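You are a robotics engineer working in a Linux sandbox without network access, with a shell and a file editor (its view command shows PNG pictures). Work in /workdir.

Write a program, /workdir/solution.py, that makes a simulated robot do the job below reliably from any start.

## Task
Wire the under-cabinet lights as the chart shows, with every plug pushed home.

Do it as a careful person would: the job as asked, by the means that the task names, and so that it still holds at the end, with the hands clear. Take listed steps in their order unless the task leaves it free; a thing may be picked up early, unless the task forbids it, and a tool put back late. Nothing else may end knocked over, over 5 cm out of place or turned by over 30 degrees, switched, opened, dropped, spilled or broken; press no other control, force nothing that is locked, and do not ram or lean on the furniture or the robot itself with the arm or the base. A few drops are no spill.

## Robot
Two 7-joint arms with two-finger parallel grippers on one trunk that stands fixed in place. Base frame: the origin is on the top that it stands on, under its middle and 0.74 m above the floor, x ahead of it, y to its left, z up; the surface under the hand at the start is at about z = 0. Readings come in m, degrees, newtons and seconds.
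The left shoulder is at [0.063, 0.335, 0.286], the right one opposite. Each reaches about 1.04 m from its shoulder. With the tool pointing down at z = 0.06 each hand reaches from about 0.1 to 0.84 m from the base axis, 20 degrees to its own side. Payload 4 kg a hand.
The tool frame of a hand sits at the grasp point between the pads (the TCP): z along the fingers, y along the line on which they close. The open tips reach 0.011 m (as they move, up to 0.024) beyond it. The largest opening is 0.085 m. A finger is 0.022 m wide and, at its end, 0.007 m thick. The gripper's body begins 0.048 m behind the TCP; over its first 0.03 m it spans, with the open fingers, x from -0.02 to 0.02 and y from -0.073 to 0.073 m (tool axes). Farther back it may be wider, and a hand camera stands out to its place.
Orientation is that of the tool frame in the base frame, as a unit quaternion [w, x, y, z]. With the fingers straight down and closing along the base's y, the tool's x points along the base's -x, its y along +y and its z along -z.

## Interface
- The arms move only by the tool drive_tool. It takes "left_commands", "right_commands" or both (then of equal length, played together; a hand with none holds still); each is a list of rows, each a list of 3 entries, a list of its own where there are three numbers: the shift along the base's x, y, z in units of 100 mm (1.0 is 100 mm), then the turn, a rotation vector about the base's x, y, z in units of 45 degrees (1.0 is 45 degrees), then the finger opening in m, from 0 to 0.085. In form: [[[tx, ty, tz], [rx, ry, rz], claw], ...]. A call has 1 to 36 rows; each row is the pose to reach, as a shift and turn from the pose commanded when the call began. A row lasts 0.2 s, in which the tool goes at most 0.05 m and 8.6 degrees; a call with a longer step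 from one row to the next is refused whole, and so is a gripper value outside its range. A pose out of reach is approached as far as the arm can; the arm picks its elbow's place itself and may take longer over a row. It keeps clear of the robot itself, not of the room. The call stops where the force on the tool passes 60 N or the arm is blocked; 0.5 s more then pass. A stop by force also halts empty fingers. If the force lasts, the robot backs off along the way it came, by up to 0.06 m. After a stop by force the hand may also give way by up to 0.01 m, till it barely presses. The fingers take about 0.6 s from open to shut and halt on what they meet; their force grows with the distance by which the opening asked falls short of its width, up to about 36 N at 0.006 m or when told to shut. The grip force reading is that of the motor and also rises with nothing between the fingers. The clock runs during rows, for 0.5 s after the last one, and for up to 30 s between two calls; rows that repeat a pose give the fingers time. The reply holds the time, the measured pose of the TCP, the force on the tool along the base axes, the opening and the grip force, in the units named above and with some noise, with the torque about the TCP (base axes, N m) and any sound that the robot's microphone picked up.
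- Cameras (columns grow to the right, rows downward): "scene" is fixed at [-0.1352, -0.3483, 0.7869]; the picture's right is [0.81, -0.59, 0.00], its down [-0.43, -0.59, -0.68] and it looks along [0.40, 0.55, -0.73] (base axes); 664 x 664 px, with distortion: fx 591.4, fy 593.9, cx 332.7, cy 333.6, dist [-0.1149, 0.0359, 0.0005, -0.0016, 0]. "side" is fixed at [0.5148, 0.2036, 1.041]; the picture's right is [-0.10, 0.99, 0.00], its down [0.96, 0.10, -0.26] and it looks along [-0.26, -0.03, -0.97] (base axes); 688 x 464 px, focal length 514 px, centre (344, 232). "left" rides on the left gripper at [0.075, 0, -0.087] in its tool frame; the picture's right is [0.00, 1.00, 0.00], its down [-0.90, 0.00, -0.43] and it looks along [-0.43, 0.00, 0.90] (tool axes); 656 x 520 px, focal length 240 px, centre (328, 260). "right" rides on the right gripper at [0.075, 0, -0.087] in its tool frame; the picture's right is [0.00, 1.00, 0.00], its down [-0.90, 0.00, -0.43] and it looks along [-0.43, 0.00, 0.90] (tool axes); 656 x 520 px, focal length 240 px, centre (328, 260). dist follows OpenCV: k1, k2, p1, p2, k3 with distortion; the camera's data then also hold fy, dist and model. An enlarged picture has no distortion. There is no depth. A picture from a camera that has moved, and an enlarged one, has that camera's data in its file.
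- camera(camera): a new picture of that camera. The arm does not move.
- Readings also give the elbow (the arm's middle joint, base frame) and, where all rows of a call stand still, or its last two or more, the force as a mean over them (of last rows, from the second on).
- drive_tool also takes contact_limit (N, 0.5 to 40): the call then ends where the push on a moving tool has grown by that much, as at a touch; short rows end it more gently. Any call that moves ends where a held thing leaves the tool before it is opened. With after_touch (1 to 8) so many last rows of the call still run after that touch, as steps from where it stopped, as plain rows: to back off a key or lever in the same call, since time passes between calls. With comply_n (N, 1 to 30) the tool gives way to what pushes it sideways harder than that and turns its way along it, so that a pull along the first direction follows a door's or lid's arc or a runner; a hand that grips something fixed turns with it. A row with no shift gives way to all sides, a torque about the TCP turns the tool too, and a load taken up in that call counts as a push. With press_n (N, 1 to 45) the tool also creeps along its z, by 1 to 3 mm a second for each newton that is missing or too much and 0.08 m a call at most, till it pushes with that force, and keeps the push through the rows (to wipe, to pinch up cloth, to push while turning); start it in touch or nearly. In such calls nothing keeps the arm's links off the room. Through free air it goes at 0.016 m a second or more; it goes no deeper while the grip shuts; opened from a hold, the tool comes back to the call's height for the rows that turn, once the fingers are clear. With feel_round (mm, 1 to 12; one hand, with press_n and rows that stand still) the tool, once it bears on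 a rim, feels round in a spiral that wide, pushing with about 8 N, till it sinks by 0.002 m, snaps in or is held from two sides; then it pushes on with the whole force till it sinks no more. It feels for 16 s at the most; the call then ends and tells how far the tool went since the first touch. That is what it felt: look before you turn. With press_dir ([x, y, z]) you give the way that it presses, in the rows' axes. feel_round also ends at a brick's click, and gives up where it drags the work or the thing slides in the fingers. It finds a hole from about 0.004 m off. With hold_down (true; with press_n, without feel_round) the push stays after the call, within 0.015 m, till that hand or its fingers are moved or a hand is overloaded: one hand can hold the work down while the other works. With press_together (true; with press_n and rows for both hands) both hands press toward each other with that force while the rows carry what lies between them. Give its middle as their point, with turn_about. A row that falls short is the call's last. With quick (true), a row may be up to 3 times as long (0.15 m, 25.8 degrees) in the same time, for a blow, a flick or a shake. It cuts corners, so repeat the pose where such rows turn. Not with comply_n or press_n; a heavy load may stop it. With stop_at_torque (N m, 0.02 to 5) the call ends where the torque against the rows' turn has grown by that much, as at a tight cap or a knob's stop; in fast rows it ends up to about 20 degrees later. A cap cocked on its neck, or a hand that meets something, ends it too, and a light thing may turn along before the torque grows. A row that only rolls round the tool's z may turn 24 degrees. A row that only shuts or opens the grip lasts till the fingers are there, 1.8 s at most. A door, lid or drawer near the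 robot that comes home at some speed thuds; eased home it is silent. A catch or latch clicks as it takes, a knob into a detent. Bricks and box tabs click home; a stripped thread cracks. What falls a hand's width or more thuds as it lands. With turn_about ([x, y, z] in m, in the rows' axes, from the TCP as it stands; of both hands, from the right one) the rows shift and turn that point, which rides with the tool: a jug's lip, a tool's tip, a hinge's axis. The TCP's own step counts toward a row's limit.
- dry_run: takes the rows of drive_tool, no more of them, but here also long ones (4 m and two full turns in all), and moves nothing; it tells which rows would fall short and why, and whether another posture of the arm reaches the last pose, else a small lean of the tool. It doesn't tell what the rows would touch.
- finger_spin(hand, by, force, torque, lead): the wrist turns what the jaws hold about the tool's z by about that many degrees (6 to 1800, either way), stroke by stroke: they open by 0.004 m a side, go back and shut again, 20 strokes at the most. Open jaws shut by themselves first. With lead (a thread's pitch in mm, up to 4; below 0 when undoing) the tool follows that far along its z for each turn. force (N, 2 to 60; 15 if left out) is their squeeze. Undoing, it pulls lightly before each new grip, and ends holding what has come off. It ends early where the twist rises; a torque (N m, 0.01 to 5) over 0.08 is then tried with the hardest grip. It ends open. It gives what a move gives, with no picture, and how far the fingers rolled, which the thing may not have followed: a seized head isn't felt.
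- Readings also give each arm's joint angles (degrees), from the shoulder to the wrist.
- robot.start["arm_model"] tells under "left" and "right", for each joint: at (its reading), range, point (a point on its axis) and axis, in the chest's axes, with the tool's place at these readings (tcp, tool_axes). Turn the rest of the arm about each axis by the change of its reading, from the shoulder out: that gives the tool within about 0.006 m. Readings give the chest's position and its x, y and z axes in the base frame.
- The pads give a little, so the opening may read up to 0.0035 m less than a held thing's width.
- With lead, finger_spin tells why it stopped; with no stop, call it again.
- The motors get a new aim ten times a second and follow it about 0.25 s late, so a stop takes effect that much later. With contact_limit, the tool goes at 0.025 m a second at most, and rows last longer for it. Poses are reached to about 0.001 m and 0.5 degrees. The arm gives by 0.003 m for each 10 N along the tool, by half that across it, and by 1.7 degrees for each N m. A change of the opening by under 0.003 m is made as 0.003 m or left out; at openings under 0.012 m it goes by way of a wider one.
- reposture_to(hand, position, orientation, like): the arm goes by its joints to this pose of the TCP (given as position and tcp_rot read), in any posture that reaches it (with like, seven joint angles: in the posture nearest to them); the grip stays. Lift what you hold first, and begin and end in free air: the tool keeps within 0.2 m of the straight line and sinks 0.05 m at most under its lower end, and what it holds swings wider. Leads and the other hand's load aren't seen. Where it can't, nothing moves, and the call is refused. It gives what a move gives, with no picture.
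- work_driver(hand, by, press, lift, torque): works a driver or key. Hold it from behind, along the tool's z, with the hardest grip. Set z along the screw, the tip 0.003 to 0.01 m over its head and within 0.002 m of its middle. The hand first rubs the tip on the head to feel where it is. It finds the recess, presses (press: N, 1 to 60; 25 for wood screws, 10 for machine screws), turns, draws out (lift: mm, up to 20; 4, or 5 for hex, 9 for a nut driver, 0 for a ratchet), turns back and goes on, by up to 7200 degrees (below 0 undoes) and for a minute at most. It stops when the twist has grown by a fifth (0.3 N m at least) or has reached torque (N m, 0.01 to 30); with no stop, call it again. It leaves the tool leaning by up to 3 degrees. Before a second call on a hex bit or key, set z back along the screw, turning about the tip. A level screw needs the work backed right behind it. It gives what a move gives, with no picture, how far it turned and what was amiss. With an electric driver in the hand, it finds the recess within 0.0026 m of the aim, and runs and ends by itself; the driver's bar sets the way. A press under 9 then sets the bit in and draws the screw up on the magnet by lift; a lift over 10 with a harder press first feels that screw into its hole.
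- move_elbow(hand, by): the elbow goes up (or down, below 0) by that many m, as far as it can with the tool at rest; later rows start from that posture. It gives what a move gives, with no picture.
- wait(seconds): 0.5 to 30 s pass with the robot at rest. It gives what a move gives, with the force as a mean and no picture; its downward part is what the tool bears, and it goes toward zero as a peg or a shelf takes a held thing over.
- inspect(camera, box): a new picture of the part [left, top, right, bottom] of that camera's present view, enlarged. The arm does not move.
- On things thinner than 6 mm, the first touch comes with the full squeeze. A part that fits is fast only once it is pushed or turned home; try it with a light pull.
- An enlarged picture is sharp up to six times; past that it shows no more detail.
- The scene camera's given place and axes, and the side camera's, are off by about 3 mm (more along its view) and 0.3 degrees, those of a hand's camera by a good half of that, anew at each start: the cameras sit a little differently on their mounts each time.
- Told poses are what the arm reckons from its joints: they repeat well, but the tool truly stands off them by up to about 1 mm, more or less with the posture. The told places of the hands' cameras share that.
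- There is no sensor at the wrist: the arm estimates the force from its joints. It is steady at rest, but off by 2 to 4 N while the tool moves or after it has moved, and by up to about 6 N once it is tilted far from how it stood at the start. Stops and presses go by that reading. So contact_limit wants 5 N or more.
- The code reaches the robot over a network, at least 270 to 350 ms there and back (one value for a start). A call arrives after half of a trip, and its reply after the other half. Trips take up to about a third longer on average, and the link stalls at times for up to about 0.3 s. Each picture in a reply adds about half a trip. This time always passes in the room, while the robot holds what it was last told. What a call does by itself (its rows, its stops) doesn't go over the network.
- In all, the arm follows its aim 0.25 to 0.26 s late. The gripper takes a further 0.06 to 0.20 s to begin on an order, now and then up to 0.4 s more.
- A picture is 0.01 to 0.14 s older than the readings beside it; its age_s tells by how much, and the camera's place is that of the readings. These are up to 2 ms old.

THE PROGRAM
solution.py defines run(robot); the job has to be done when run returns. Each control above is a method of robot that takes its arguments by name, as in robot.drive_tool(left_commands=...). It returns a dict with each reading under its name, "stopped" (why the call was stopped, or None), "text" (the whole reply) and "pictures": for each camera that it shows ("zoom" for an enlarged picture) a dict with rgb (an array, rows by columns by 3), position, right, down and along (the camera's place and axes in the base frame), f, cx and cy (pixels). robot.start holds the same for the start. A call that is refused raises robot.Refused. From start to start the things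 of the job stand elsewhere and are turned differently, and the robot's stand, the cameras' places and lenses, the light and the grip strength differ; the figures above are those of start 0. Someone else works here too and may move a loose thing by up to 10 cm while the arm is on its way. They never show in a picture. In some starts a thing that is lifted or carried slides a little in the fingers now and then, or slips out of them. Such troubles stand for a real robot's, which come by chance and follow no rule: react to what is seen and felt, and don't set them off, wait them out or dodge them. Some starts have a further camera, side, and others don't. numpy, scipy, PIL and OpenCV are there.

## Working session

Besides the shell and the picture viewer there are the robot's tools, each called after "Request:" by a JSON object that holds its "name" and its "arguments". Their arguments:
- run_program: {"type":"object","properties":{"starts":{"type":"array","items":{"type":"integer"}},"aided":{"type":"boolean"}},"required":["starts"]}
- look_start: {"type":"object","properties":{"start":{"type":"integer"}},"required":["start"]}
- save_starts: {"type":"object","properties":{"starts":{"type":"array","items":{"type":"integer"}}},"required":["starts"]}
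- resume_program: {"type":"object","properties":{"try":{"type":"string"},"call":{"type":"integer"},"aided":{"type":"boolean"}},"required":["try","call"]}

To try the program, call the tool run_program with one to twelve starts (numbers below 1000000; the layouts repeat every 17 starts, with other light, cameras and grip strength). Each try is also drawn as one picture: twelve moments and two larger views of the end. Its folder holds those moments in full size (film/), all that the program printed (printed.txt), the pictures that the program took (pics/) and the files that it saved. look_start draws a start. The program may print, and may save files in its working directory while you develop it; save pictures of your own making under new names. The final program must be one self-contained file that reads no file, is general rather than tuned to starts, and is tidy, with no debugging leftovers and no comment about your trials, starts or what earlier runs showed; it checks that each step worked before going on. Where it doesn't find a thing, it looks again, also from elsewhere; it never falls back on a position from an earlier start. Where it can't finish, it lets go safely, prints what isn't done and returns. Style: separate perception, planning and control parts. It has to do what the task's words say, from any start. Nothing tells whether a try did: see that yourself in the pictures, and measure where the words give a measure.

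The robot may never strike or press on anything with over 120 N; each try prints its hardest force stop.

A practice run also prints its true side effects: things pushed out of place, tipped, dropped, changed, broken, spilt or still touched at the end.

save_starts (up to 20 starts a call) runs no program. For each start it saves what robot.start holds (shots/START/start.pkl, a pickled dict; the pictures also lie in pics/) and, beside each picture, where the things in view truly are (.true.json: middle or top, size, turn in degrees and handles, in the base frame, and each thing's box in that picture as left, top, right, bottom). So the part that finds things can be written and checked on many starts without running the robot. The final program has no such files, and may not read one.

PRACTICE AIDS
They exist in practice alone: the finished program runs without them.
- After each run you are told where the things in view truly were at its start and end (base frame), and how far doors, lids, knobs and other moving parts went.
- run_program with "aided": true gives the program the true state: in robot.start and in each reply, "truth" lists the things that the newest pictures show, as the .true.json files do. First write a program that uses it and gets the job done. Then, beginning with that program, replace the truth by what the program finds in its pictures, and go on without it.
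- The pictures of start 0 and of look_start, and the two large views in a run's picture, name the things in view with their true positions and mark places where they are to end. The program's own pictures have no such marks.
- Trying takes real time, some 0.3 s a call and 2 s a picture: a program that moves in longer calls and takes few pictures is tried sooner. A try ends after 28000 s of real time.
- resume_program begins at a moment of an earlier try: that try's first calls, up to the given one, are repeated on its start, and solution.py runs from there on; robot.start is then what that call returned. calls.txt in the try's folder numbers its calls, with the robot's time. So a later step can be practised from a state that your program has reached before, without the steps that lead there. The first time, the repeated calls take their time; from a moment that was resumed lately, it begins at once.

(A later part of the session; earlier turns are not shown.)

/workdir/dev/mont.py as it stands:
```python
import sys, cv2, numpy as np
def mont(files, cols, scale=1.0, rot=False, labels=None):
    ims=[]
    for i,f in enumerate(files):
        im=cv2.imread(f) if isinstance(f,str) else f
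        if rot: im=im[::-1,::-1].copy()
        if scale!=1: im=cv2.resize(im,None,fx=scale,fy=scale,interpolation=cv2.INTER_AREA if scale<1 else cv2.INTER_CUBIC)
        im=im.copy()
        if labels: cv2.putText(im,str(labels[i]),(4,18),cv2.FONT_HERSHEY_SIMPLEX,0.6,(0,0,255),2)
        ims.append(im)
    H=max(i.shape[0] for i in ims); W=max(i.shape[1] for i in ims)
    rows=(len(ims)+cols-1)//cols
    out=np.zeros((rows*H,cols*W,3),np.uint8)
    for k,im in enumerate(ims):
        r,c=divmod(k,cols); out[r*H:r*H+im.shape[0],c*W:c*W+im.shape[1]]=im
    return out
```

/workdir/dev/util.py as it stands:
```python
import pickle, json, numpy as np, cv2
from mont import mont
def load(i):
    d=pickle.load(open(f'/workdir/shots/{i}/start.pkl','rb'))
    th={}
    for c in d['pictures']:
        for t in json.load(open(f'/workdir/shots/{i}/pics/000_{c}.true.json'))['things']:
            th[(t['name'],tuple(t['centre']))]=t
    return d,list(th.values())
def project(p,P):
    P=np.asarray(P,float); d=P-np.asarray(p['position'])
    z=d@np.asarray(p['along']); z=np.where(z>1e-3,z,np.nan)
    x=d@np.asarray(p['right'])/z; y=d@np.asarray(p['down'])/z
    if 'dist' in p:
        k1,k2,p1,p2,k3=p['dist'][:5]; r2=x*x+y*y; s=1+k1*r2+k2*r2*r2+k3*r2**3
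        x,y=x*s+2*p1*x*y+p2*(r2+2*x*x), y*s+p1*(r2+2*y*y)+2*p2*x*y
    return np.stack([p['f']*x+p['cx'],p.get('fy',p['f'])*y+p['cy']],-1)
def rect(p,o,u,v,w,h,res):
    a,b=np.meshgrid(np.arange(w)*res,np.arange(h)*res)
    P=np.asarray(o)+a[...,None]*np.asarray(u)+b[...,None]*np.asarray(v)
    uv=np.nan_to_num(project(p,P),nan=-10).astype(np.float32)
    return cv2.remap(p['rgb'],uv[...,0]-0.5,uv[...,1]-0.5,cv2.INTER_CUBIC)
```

View /workdir/dev/m0.png

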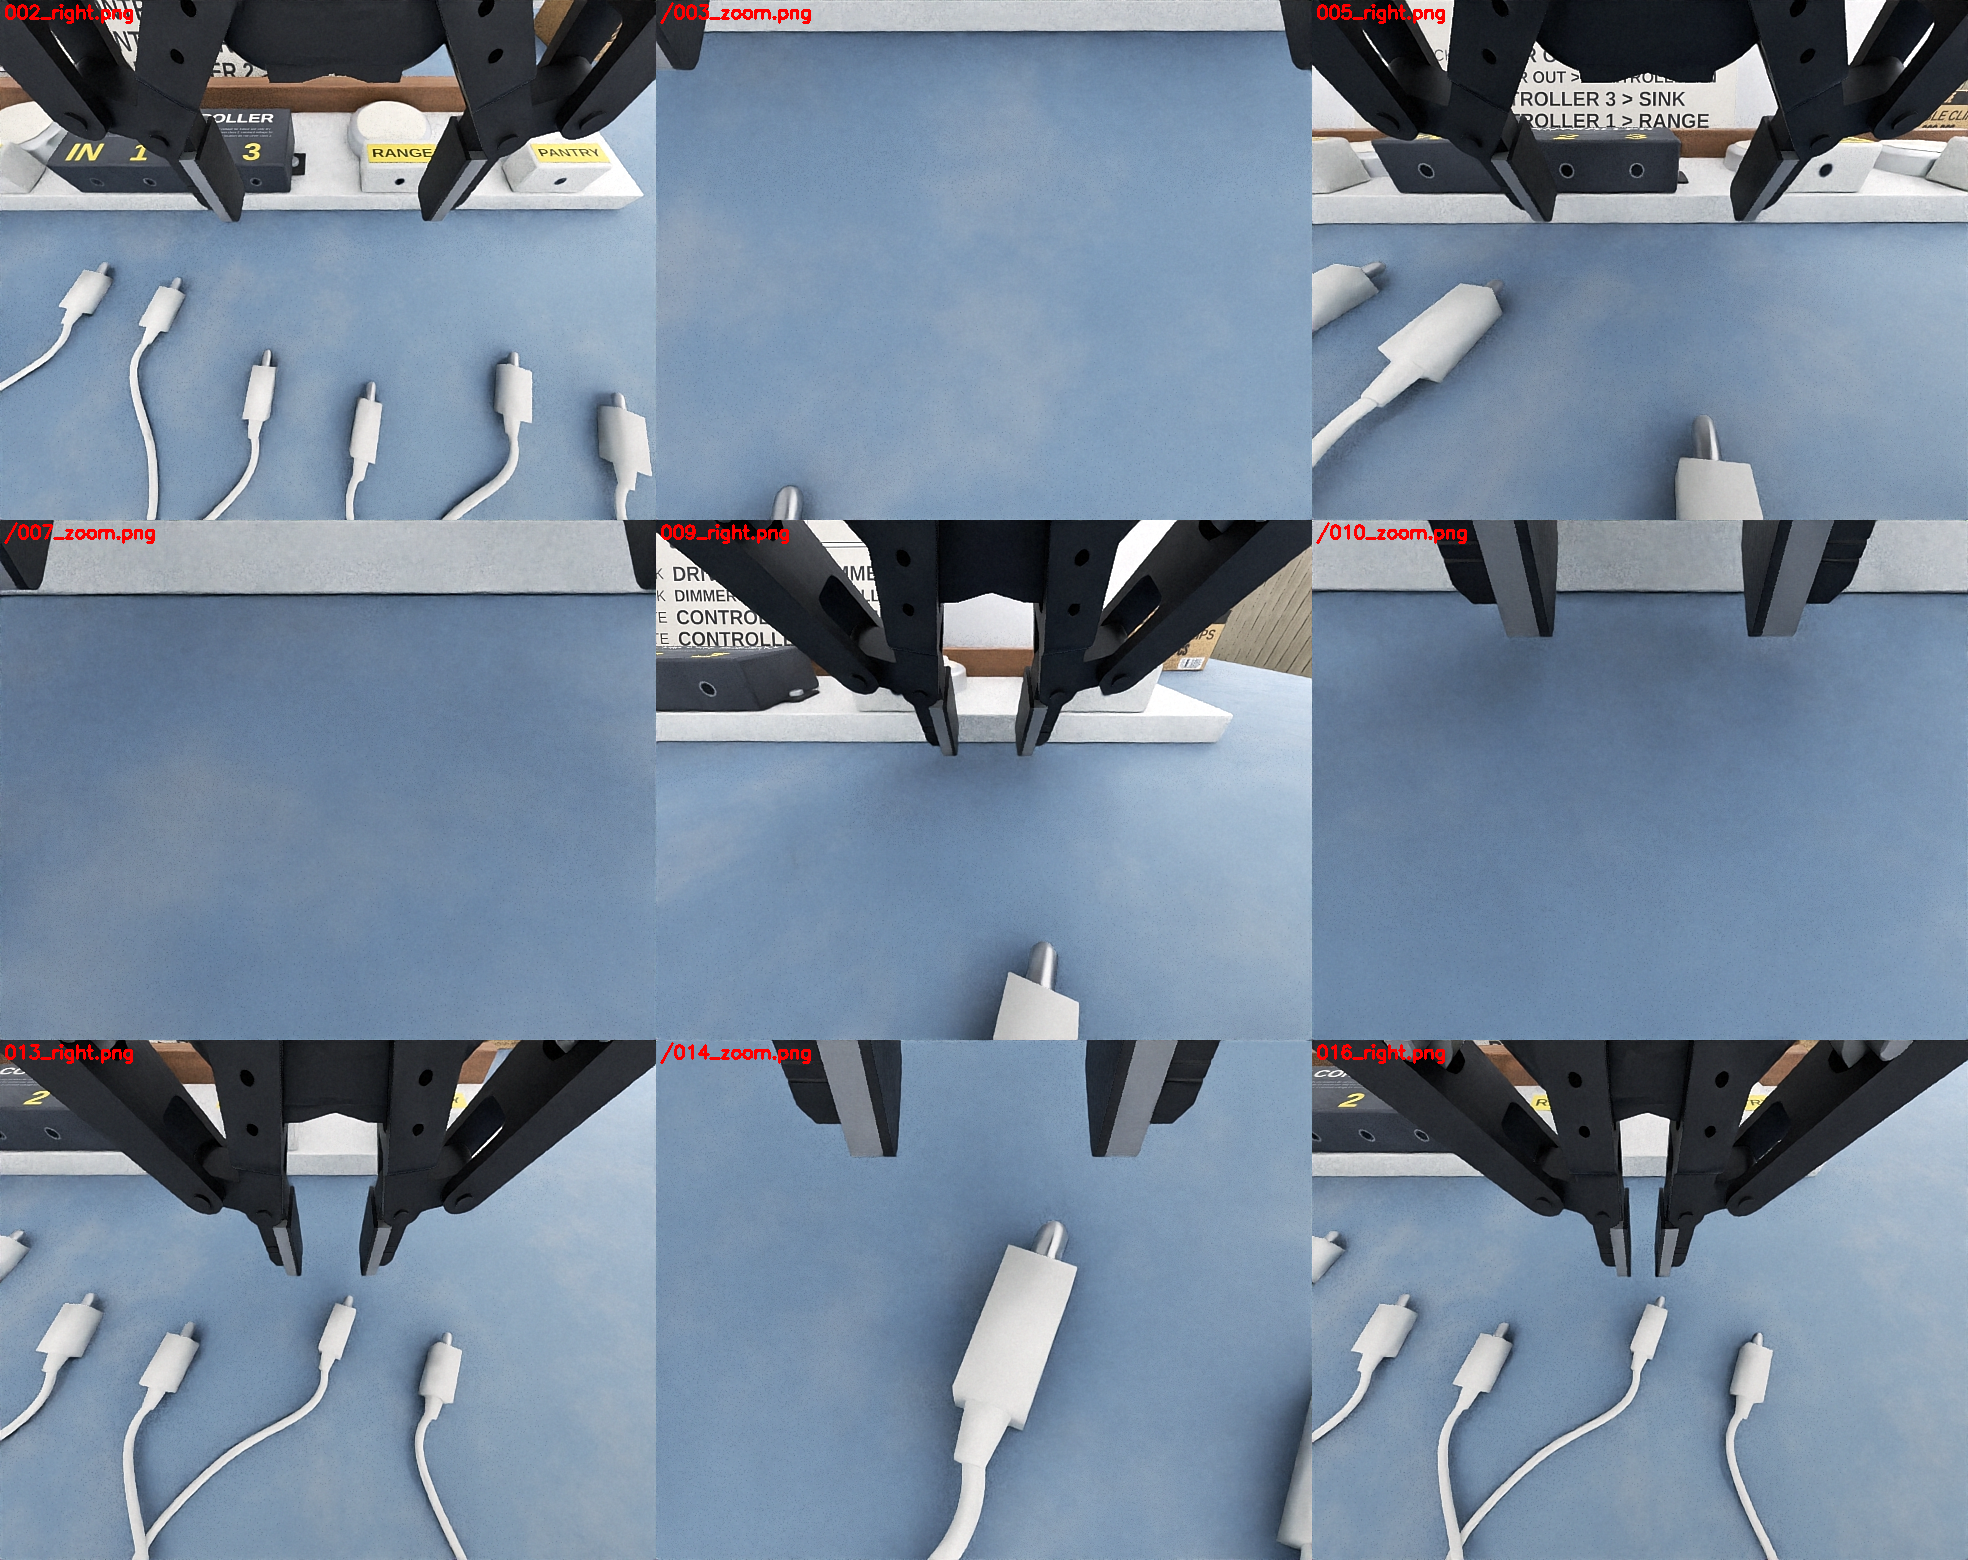

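```bash
cd /workdir/dev; cat >> util.py <<'E'
def pic(f):
    p=json.load(open(f.replace('.png','.json')))
    p={k:(np.array(v) if isinstance(v,list) else v) for k,v in p.items()}
    p['rgb']=cv2.imread(f.replace('.json','.png'))[...,::-1].copy(); return p
def ray(p,uv):
    d=(uv[0]-p['cx'])/p['f']*p['right']+(uv[1]-p['cy'])/p['f']*p['down']+p['along']; return d/np.linalg.norm(d)
def tri(obs):
    A=np.zeros((3,3));b=np.zeros(3)
    for p,uv in obs:
        d=ray(p,uv); M=np.eye(3)-np.outer(d,d); A+=M; b+=M@p['position']
    return np.linalg.solve(A,b)
def onz(p,uv,z):
    d=ray(p,uv); return p['position']+d*(z-p['position'][2])/d[2]
E
python3 -c "
from util import *
np.set_printoptions(precision=4,suppress=True)
a=pic('../runs/002_start0/pics/002_right.png');b=pic('../runs/002_start0/pics/005_right.png')
r=lambda u,v:(655.5-u,519.5-v)
for n,u,w in [('IN',97,114),('3',255,325),('R',400,513)]:
    print(n,tri([(a,r(u,181)),(b,r(w,170))]))
for u in (97,150,255,400,560): print(onz(a,r(u,181),0.026))
d,th=load(0)
ims=[rect(d['pictures'][c],[0.62,0.62,0.04],[0,-1,0],[-1,0,0],1000,260,0.001)[...,::-1] for c in ('left','right','side')]
cv2.imwrite('m0.png',mont(ims,1,1.5))
"
```

```text
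IN [0.4326 0.1206 0.0329]
3 [0.4315 0.0026 0.0337]
R [ 0.4313 -0.1029  0.0338]
[0.4392 0.1288 0.026 ]
[0.4392 0.0878 0.026 ]
[0.4394 0.0066 0.026 ]
[ 0.4395 -0.1054  0.026 ]
[ 0.4397 -0.229   0.026 ]
```

View /workdir/dev/m0.png

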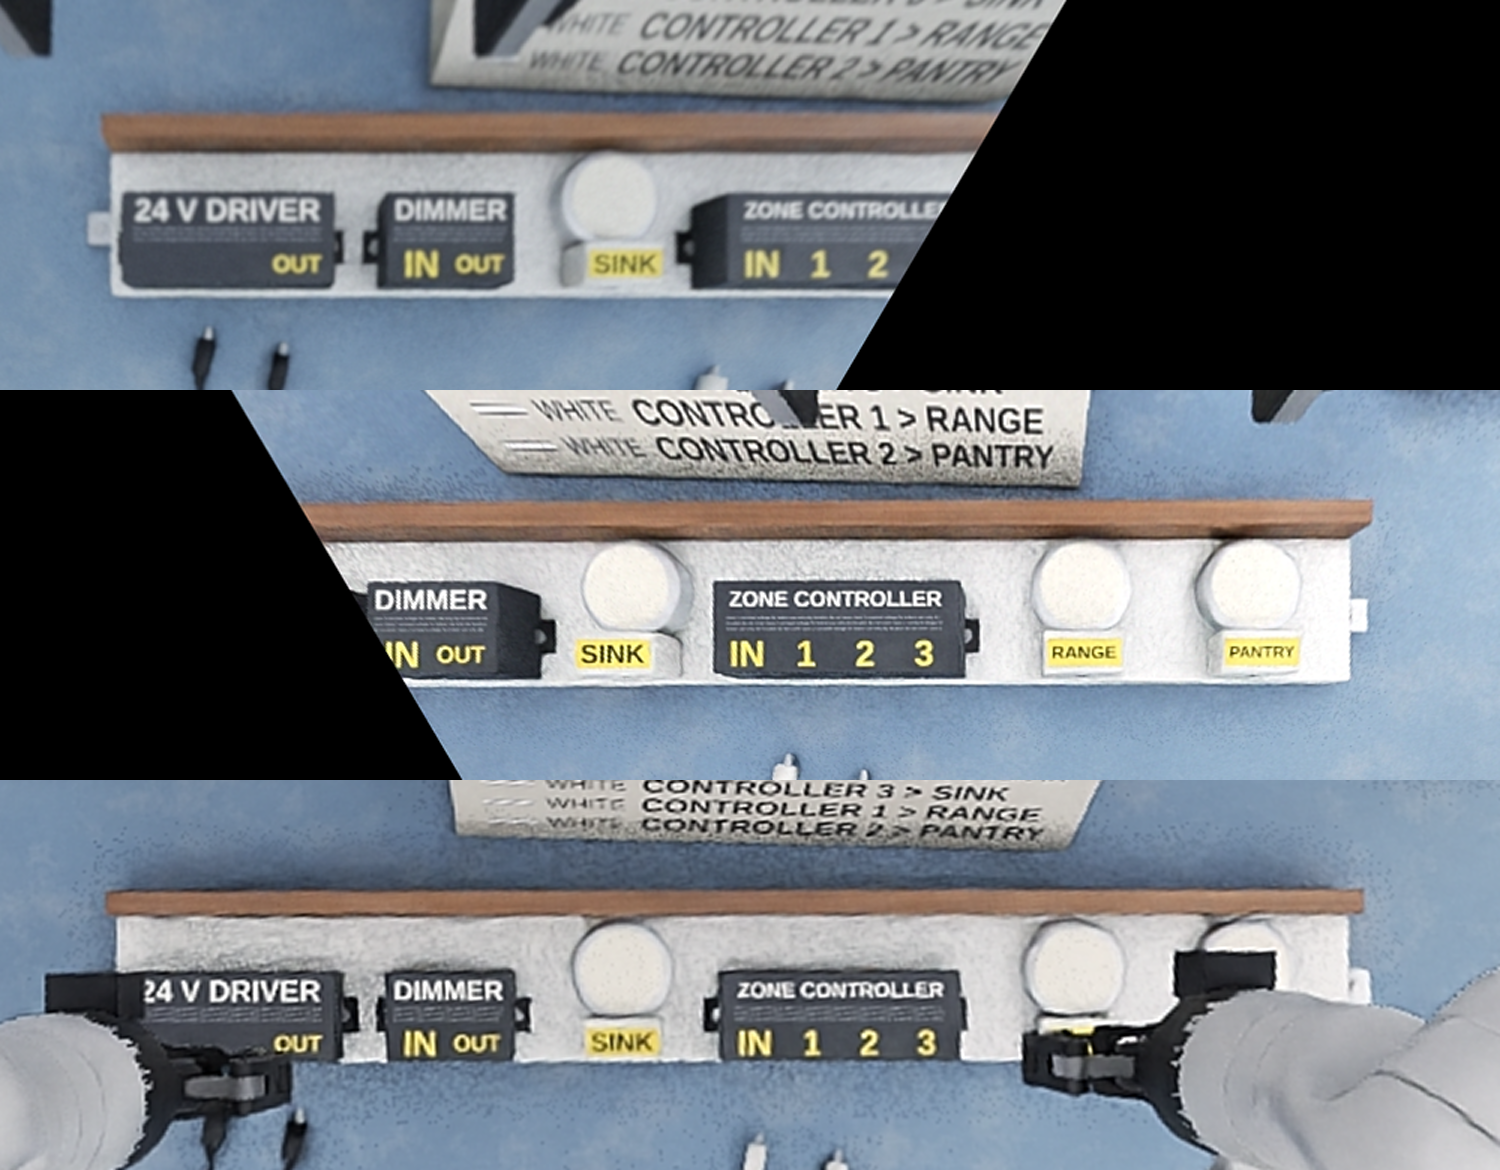

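```bash
cd /workdir/dev; cat > b0.py <<'E'
from util import *
np.set_printoptions(precision=4,suppress=True)
U=-(np.array([0.422,0.34,0.303,0.207,0.12,0.081,0.042,0.003,-0.103,-0.219])-0.12)
def yellow(rgb):
    f=rgb.astype(np.float32); r,g,b=f[...,0],f[...,1],f[...,2]
    return (np.minimum(r,g)-b)/(np.minimum(r,g)+20)-1.5*np.maximum(0,np.abs(r-g)/(np.maximum(r,g)+20)-0.08)
ims=[];poses={}
for i in range(17):
    d,th=load(i)
    acc=0
    for c,p in d['pictures'].items():
        im=rect(p,[0,-0.8,0.047],[1,0,0],[0,1,0],600,800,0.002)
        y=np.clip((yellow(im)-0.15)/0.2,0,1)
        acc=acc+np.minimum(cv2.GaussianBlur(y,(0,0),3),0.3)
    best=(0,)
    for yaw in np.arange(-180,180,1.0):
        u=np.array([np.cos(np.radians(yaw)),np.sin(np.radians(yaw))])
        if not(abs(yaw+90)<15 or abs(yaw)<15): continue
        s=0
        for k in U:
            M=np.float32([[1,0,-k*u[0]/0.002],[0,1,-k*u[1]/0.002]])
            s=s+cv2.warpAffine(acc,M,(600,800))
        j=np.unravel_index(s.argmax(),s.shape)
        if s.max()>best[0]: best=(s.max(),yaw,j[1]*0.002,j[0]*0.002-0.8)
    print(i,best); poses[i]=best[1:]
    yaw=np.radians(best[1]); u=np.array([np.cos(yaw),np.sin(yaw),0]); v=np.array([-u[1],u[0],0]); o=np.array([best[2],best[3],0.047])
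    for c in ('side','scene'):
        ims.append(rect(d['pictures'][c],o-0.46*u+0.11*v,u,-v,900,140,0.001)[...,::-1])
cv2.imwrite('m0.png',mont(ims,2,0.8,labels=[k//2 for k in range(34)]))
pickle.dump(poses,open('poses0.pkl','wb'))
E
python3 b0.py
```

```text
0 (np.float32(9.803174), np.float64(-90.0), np.float64(0.444), np.float64(0.12))
1 (np.float32(10.627554), np.float64(-90.0), np.float64(0.444), np.float64(-0.03200000000000003))
2 (np.float32(10.651967), np.float64(-90.0), np.float64(0.394), np.float64(-0.03200000000000003))
3 (np.float32(10.337467), np.float64(-90.0), np.float64(0.442), np.float64(0.020000000000000018))
4 (np.float32(8.915858), np.float64(-90.0), np.float64(0.396), np.float64(-0.028000000000000025))
5 (np.float32(11.51182), np.float64(-90.0), np.float64(0.44), np.float64(-0.030000000000000027))
6 (np.float32(9.8606825), np.float64(-90.0), np.float64(0.446), np.float64(-0.08000000000000007))
7 (np.float32(10.373639), np.float64(-90.0), np.float64(0.394), np.float64(0.07199999999999995))
8 (np.float32(9.762283), np.float64(-90.0), np.float64(0.446), np.float64(-0.08400000000000007))
9 (np.float32(9.120484), np.float64(0.0), np.float64(0.584), np.float64(0.09399999999999997))
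10 (np.float32(11.223908), np.float64(0.0), np.float64(0.58), np.float64(0.09399999999999997))
11 (np.float32(10.422649), np.float64(0.0), np.float64(0.58), np.float64(0.09199999999999997))
12 (np.float32(11.79148), np.float64(-90.0), np.float64(0.44), np.float64(0.020000000000000018))
13 (np.float32(10.768845), np.float64(-90.0), np.float64(0.444), np.float64(0.06999999999999995))
14 (np.float32(10.418906), np.float64(-90.0), np.float64(0.44), np.float64(0.118))
15 (np.float32(11.369207), np.float64(-90.0), np.float64(0.442), np.float64(0.06999999999999995))
16 (np.float32(10.004047), np.float64(-90.0), np.float64(0.396), np.float64(-0.03400000000000003))
```

View /workdir/dev/m0.png

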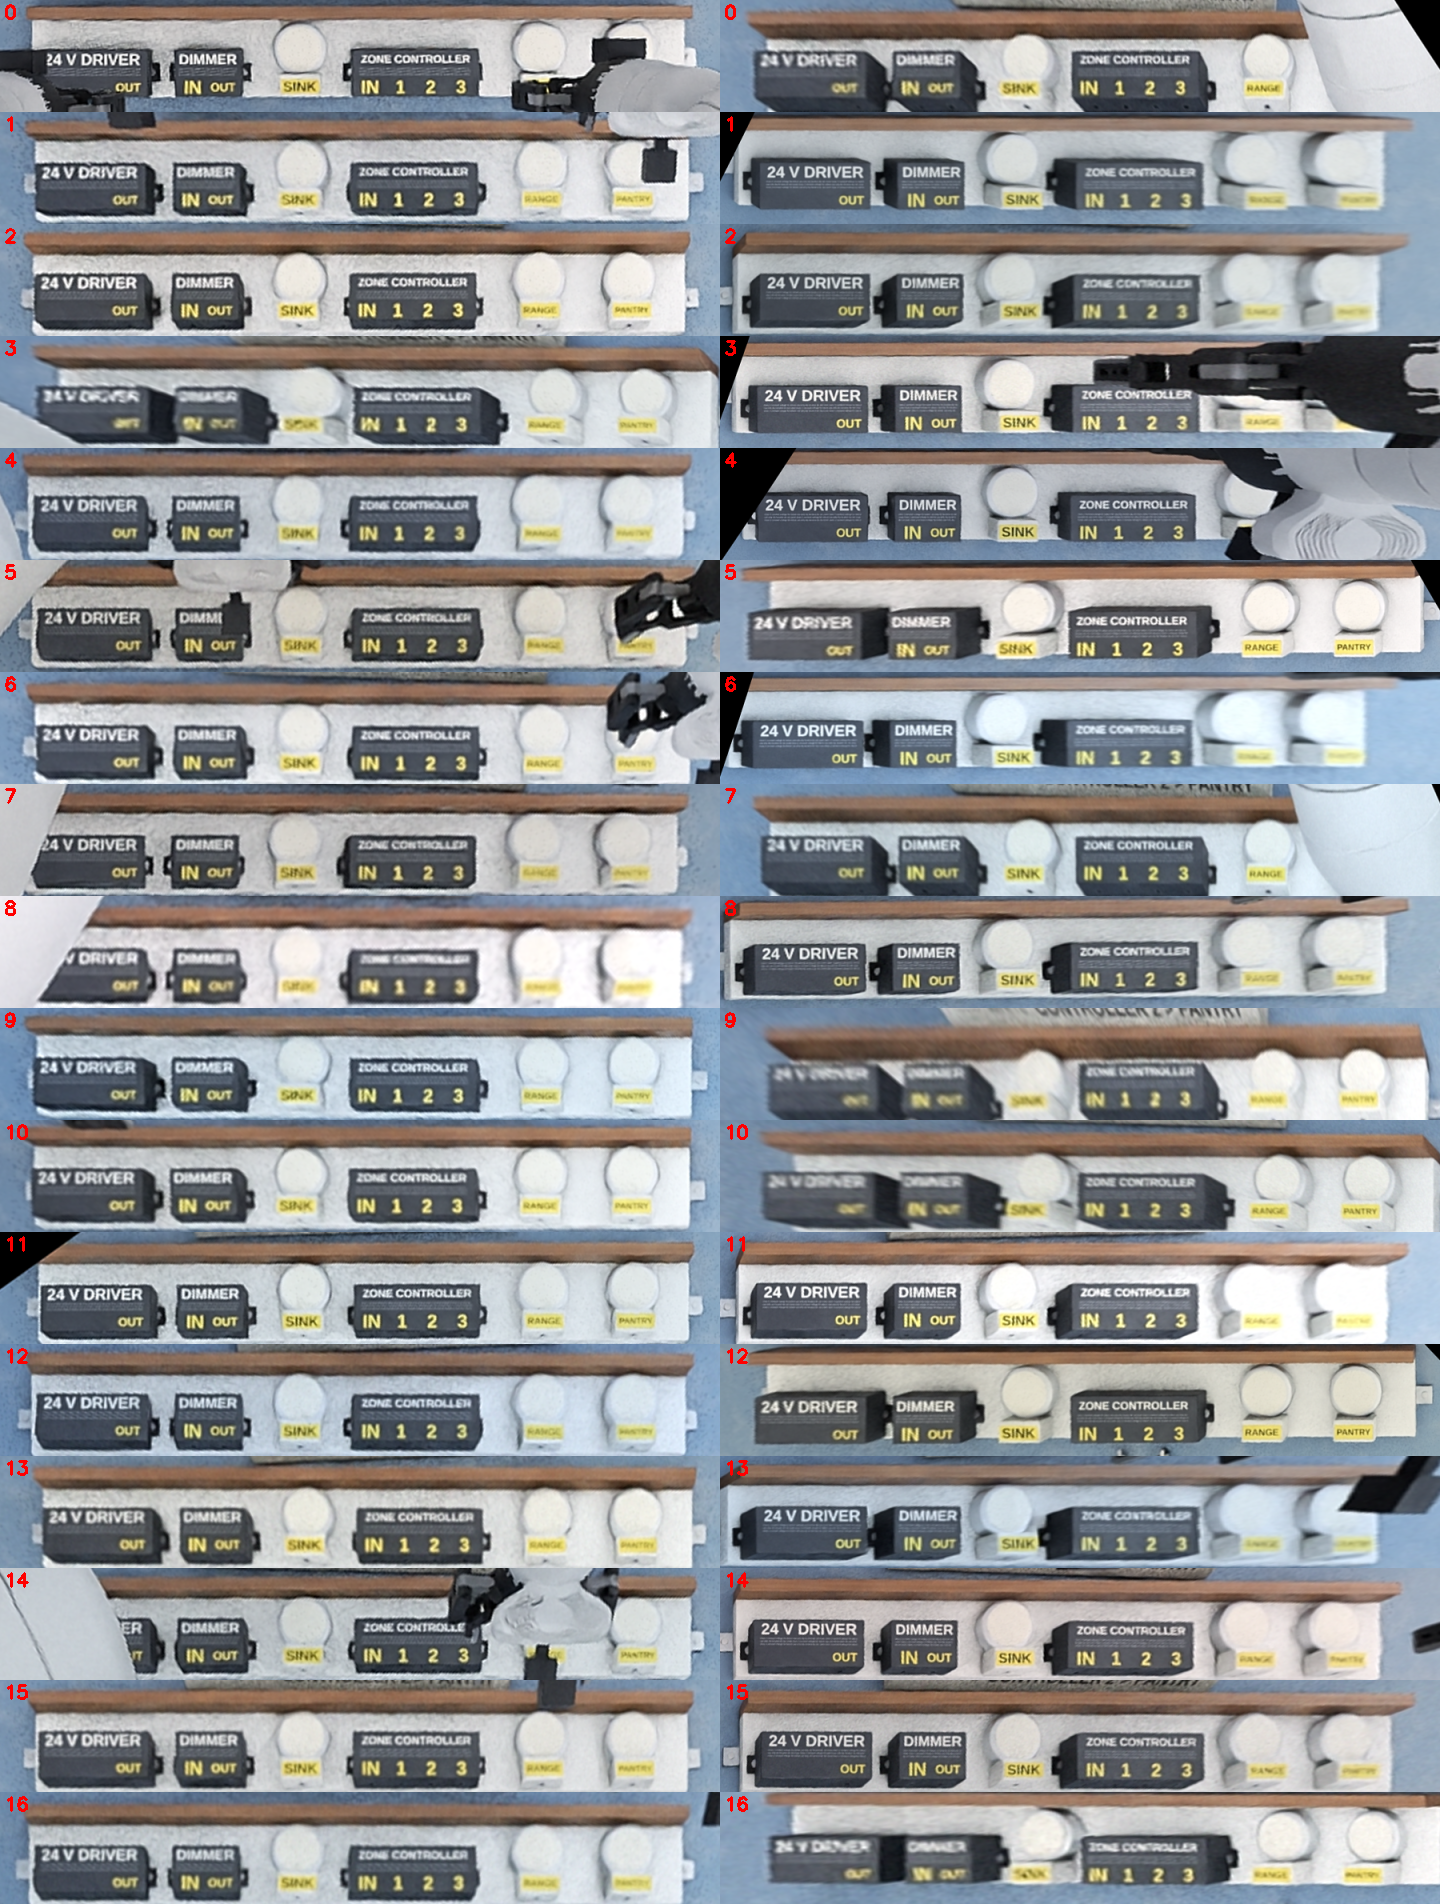

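```bash
cd /workdir/dev; cat > explib.py <<'E'
import numpy as np, pickle, time, cv2
from scipy.spatial.transform import Rotation as R
np.set_printoptions(precision=4,suppress=True)
def rot(q): return R.from_quat([q[1],q[2],q[3],q[0]])
def tool(yaw,tilt=0,roll=0):
    return R.from_euler('z',yaw,degrees=True)*R.from_euler('x',roll,degrees=True)*R.from_euler('y',180-tilt,degrees=True)
class X:
    def __init__(s,robot):
        s.robot=robot; s.r=robot.start; s.pics=[]; s.g={h:min(0.085,s.r[h+'_gripper_width']) for h in('left','right')}
    def pose(s,h): return np.array(s.r[h+'_position']),rot(s.r[h+'_tcp_rot'])
    def show(s,h,tag=''):
        r=s.r; extra=[l for l in r['text'].split('\n') if not l.startswith(('left_','right_','chest','time','left j','right j'))]
        print(tag,r['time'],r[h+'_position'],r[h+'_tcp_rot'],'F',r[h+'_force'],'T',r[h+'_ft_torque'],'w',r[h+'_gripper_width'],r[h+'_finger_force'],r['stopped'],extra)
    def move(s,h,p,r=None,g=None,step=0.04,hold=0,tag='',**kw):
        p0,r0=s.pose(h)
        if r is None: r=r0
        if g is not None: s.g[h]=g
        d=np.array(p)-p0; w=(r*r0.inv()).as_rotvec(degrees=True)
        n=int(max(1,np.ceil(np.linalg.norm(d)/step),np.ceil(np.linalg.norm(w)/8)))
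        rows=[[list(d*10*k/n),list(w/45*k/n),s.g[h]] for k in list(range(1,n+1))+[n]*hold]
        s.r=s.robot.drive_tool(**{h+'_commands':rows},**kw); s.show(h,tag); return s.r
    def rel(s,h,d,n=1,g=None,hold=0,tag='',**kw):
        if g is not None: s.g[h]=g
        d=np.array(d,float)
        rows=[[list(d*10*k/n),[0,0,0],s.g[h]] for k in list(range(1,n+1))+[n]*hold]
        s.r=s.robot.drive_tool(**{h+'_commands':rows},**kw); s.show(h,tag); return s.r
    def keep(s,h,p,tag):
        p=dict(p); p['tag']=tag; p['hand']=h
        if h in('left','right'): p['tcp']=s.r[h+'_position']; p['q']=s.r[h+'_tcp_rot']; p['w']=s.r[h+'_gripper_width']
        s.pics.append(p); return p
    def cam(s,h,tag=''):
        r=s.robot.camera(camera=h); s.truth=r.get('truth'); return s.keep(h,r['pictures'][h],tag)
    def zoom(s,h,P,z=6,tag=''):
        if h in('left','right'):
            p,r=s.pose(h); q=r.inv().apply(np.array(P)-p)-[0.075,0,-0.087]
            zz=q@[-0.4312,0,0.9023]; u=328+239.7*q[1]/zz; v=260+239.7*(q@[-0.9023,0,-0.4312])/zz; W,H=656,520
        else:
            c=s.robot.start['pictures'][h]; q=np.array(P)-c['position']; zz=q@c['along']
            u=c['cx']+c['f']*(q@c['right'])/zz; v=c['cy']+c['f']*(q@c['down'])/zz; H,W=c['rgb'].shape[:2]
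        w,hh=W/z/2,H/z/2; u=np.clip(u,w,W-w); v=np.clip(v,hh,H-hh)
        r=s.robot.inspect(camera=h,box=[int(u-w),int(v-hh),int(u+w),int(v+hh)]); s.truth=r.get('truth')
        return s.keep(h,r['pictures']['zoom'],tag)
    def save(s): pickle.dump(s.pics,open('p.pkl','wb'))
E
cat > e1.py <<'E'
def run(robot):
    x=X(robot)
    Y=[0.422,0.34,0.303,0.207,0.12,0.081,0.042,0.003,-0.103,-0.219]
    for h,ys in (('left',[(0.39,0),(0.32,0),(0.25,0),(0.16,0)]),('right',[(0.10,0),(0.02,0),(-0.05,0),(-0.16,0)])):
        for y,yaw in ys:
            for xx,z in ((0.40,0.06),(0.41,0.13)):
                x.move(h,[xx,y,z],tool(yaw),0.085,hold=2)
                for k,sy in enumerate(Y):
                    if abs(sy-y)<0.075: x.zoom(h,[0.432,sy,0.033],6,f's{k}')
        for g in (0.085,0.03,0.012):
            x.move(h,[0.35,0.33 if h=='left' else -0.12,0.13],tool(0),g,hold=4)
            p,r=x.pose(h); x.zoom(h,p+r.apply([0,0,0.01]),6 if g<0.05 else 2.5,'fingers')
        x.move(h,[0.35,0.55 if h=='left' else -0.2,0.25],tool(0),0.085)
    x.save()
E
cat explib.py e1.py > ../solution.py
```

```text
(no output)
```

Request:
{"name": "run_program", "arguments": {"starts": [0], "aided": true}}

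```text
start 0: the program ran to its end; ended at 71 s after 66 calls; force stops 0; side effects: none; picture: runs/003_start0/film.png
truly, at the start (base frame, m): black link lead middle [0.279, 0.479, 0.002]; black plug middle [0.391, 0.485, 0.006], turned -101.0 degrees; black plug middle [0.38, 0.43, 0.006], turned -101.0 degrees; black link lead middle [0.215, 0.2, 0.003]; black plug middle [0.32, 0.237, 0.006], turned -85.0 degrees; black plug middle [0.325, 0.182, 0.006], turned -84.0 degrees; white link lead middle [0.251, 0.107, 0.003]; white plug middle [0.362, 0.113, 0.006], turned -102.0 degrees; white plug middle [0.351, 0.059, 0.006], turned -102.0 degrees; white link lead middle [0.187, -0.021, 0.003]; white plug middle [0.303, -0.011, 0.006], turned -95.0 degrees; white plug middle [0.286, -0.07, 0.006], turned -104.0 degrees; white link lead middle [0.191, -0.141, 0.002]; white plug middle [0.303, -0.155, 0.006], turned -110.0 degrees; white plug middle [0.281, -0.207, 0.006], turned -113.0 degrees; wiring chart middle [0.676, 0.106, 0.133], turned -92.0 degrees
truly, at the end (base frame, m): black link lead middle [0.279, 0.479, 0.002]; black plug middle [0.391, 0.485, 0.006], turned -101.0 degrees; black plug middle [0.38, 0.43, 0.006], turned -101.0 degrees; black link lead middle [0.215, 0.2, 0.003]; black plug middle [0.32, 0.237, 0.006], turned -85.0 degrees; black plug middle [0.325, 0.182, 0.006], turned -84.0 degrees; white link lead middle [0.251, 0.107, 0.003]; white plug middle [0.362, 0.113, 0.006], turned -102.0 degrees; white plug middle [0.351, 0.059, 0.006], turned -102.0 degrees; white link lead middle [0.187, -0.021, 0.003]; white plug middle [0.303, -0.011, 0.006], turned -95.0 degrees; white plug middle [0.286, -0.07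, 0.006], turned -104.0 degrees; white link lead middle [0.191, -0.141, 0.002]; white plug middle [0.303, -0.155, 0.006], turned -110.0 degrees; white plug middle [0.281, -0.207, 0.006], turned -113.0 degrees
 0.0] F [0.3, 0.6, 0.9] T [-0.27, 0.08, 0.01] w 0.0853 0.0 None []
 11.0 [0.4104, 0.3204, 0.1306] [0.002, 0.002, 1.0, 0.0] F [-0.9, -0.4, -0.4] T [-0.08, 0.07, -0.16] w 0.0853 0.2 None []
 14.0 [0.4003, 0.25, 0.0595] [-0.001, 0.001, 1.0, 0.002] F [0.4, -1.7, 2.2] T [0.12, 0.14, -0.13] w 0.0853 0.0 None []
 16.9 [0.4104, 0.2495, 0.1301] [-0.001, -0.003, 1.0, -0.003] F [-0.2, -1.7, 0.7] T [0.22, 0.1, -0.12] w 0.0853 0.1 None []
 19.9 [0.4, 0.16, 0.0595] [0.0, 0.002, 1.0, 0.002] F [0.0, -0.5, -1.0] T [0.06, 0.13, 0.01] w 0.0853 0.1 None []
 22.7 [0.4094, 0.1603, 0.1306] [0.0, 0.002, 1.0, 0.002] F [0.3, -0.3, -1.0] T [-0.04, 0.17, 0.01] w 0.0853 0.0 None []
 26.6 [0.3503, 0.3292, 0.1297] [0.001, -0.002, 1.0, -0.002] F [0.3, 0.7, -0.3] T [-0.22, 0.06, -0.18] w 0.0853 0.0 None []
 29.1 [0.3499, 0.3303, 0.1304] [0.0, -0.002, 1.0, -0.001] F [0.4, -1.0, -0.2] T [0.02, 0.12, -0.12] w 0.0304 0.1 None []
 31.6 [0.3499, 0.3303, 0.1304] [0.0, -0.002, 1.0, -0.001] F [0.6, -1.1, -0.4] T [0.01, 0.14, -0.11] w 0.0117 0.0 None []
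 34.5 [0.3503, 0.55, 0.2493] [-0.002, 0.004, 1.0, 0.001] F [1.0, -0.4, -1.0] T [-0.01, 0.25, -0.14] w 0.0853 0.0 None []
 37.3 [0.3999, 0.1, 0.0597] [0.0, 0.0, 1.0, 0.0] F [0.8, 2.3, 0.0] T [-0.22, 0.17, 0.07] w 0.0853 0.1 None []
 40.6 [0.41, 0.1, 0.1307] [0.0, 0.0, 1.0, 0.0] F [0.6, 1.2, 0.2] T [0.03, 0.24, 0.07] w 0.0853 0.0 None []
 44.3 [0.3998, 0.02, 0.06] [0.0, 0.0, 1.0, 0.0] F [0.2, 1.2, 0.6] T [0.01, -0.08, 0.14] w 0.0853 0.2 None []
 47.7 [0.4103, 0.0202, 0.13] [0.0, 0.0, 1.0, 0.0] F [-0.1, 1.8, -0.5] T [-0.16, 0.05, 0.12] w 0.0853 0.0 None []
 51.3 [0.3999, -0.0502, 0.06] [0.0, 0.0, 1.0, 0.0] F [0.0, 0.5, 0.3] T [-0.05, -0.16, 0.06] w 0.0853 0.2 None []
 54.1 [0.4098, -0.0499, 0.1299] [0.0, 0.0, 1.0, 0.0] F [-0.3, 1.3, 0.0] T [-0.19, -0.08, 0.17] w 0.0853 0.0 None []
 57.4 [0.4, -0.16, 0.0599] [0.0, 0.0, 1.0, 0.0] F [-0.6, 2.3, 0.7] T [-0.31, -0.03, 0.05] w 0.0853 0.1 None []
 60.2 [0.4098, -0.1597, 0.1302] [0.0, 0.0, 1.0, 0.0] F [-0.2, 2.3, 0.4] T [-0.21, -0.01, 0.06] w 0.0853 0.0 None []
 63.4 [0.3506, -0.121, 0.1292] [0.0, 0.0, 1.0, 0.0] F [0.3, 0.6, 0.3] T [0.01, 0.13, 0.03] w 0.0853 0.1 None []
 65.8 [0.35, -0.1195, 0.1305] [0.0, 0.0, 1.0, 0.0] F [0.3, 1.6, 0.3] T [-0.16, 0.11, 0.12] w 0.0299 0.1 None []
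 68.4 [0.35, -0.1195, 0.1305] [0.0, 0.001, 1.0, 0.0] F [0.3, 1.8, 0.4] T [-0.2, 0.09, 0.09] w 0.012 0.1 None []
 70.8 [0.3498, -0.2005, 0.2494] [0.0, -0.001, 1.0, 0.002] F [-0.8, 1.0, -0.6] T [0.09, -0.04, 0.05] w 0.0853 0.1 None []
```

```bash
cd /workdir/dev; python3 -c "
from util import *
P=pickle.load(open('../runs/003_start0/p.pkl','rb'))
print(len(P),[p['tag'] for p in P]); print({k:v for k,v in P[0].items() if k!='rgb'})
sel=[0,1,8,12,20,21,len(P)-5,len(P)-4]+[i for i,p in enumerate(P) if p['tag']=='fingers'][:3]+[len(P)-1]
cv2.imwrite('m0.png',mont([P[i]['rgb'][...,::-1] for i in sel],4,0.7,rot=True,labels=[(i,P[i]['tag']) for i in sel]))
"
```

```text
42 ['s0', 's1', 's0', 's1', 's1', 's2', 's1', 's2', 's2', 's3', 's2', 's3', 's3', 's4', 's3', 's4', 'fingers', 'fingers', 'fingers', 's4', 's5', 's6', 's4', 's5', 's6', 's5', 's6', 's7', 's5', 's6', 's7', 's7', 's8', 's7', 's8', 's8', 's9', 's8', 's9', 'fingers', 'fingers', 'fingers']
{'position': array([0.3244, 0.3897, 0.1475]), 'right': array([0.0011, 1.    , 0.0029]), 'down': array([ 0.9018, -0.0022,  0.4322]), 'along': array([ 0.4322,  0.0021, -0.9018]), 'f': 1442.8, 'cx': 18.1, 'cy': -197.4, 'age_s': 0.056, 'tag': 's0', 'hand': 'left', 'tcp': [0.3993, 0.3895, 0.0603], 'q': [0.001, 0.001, 1.0, 0.002], 'w': 0.0853}
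```

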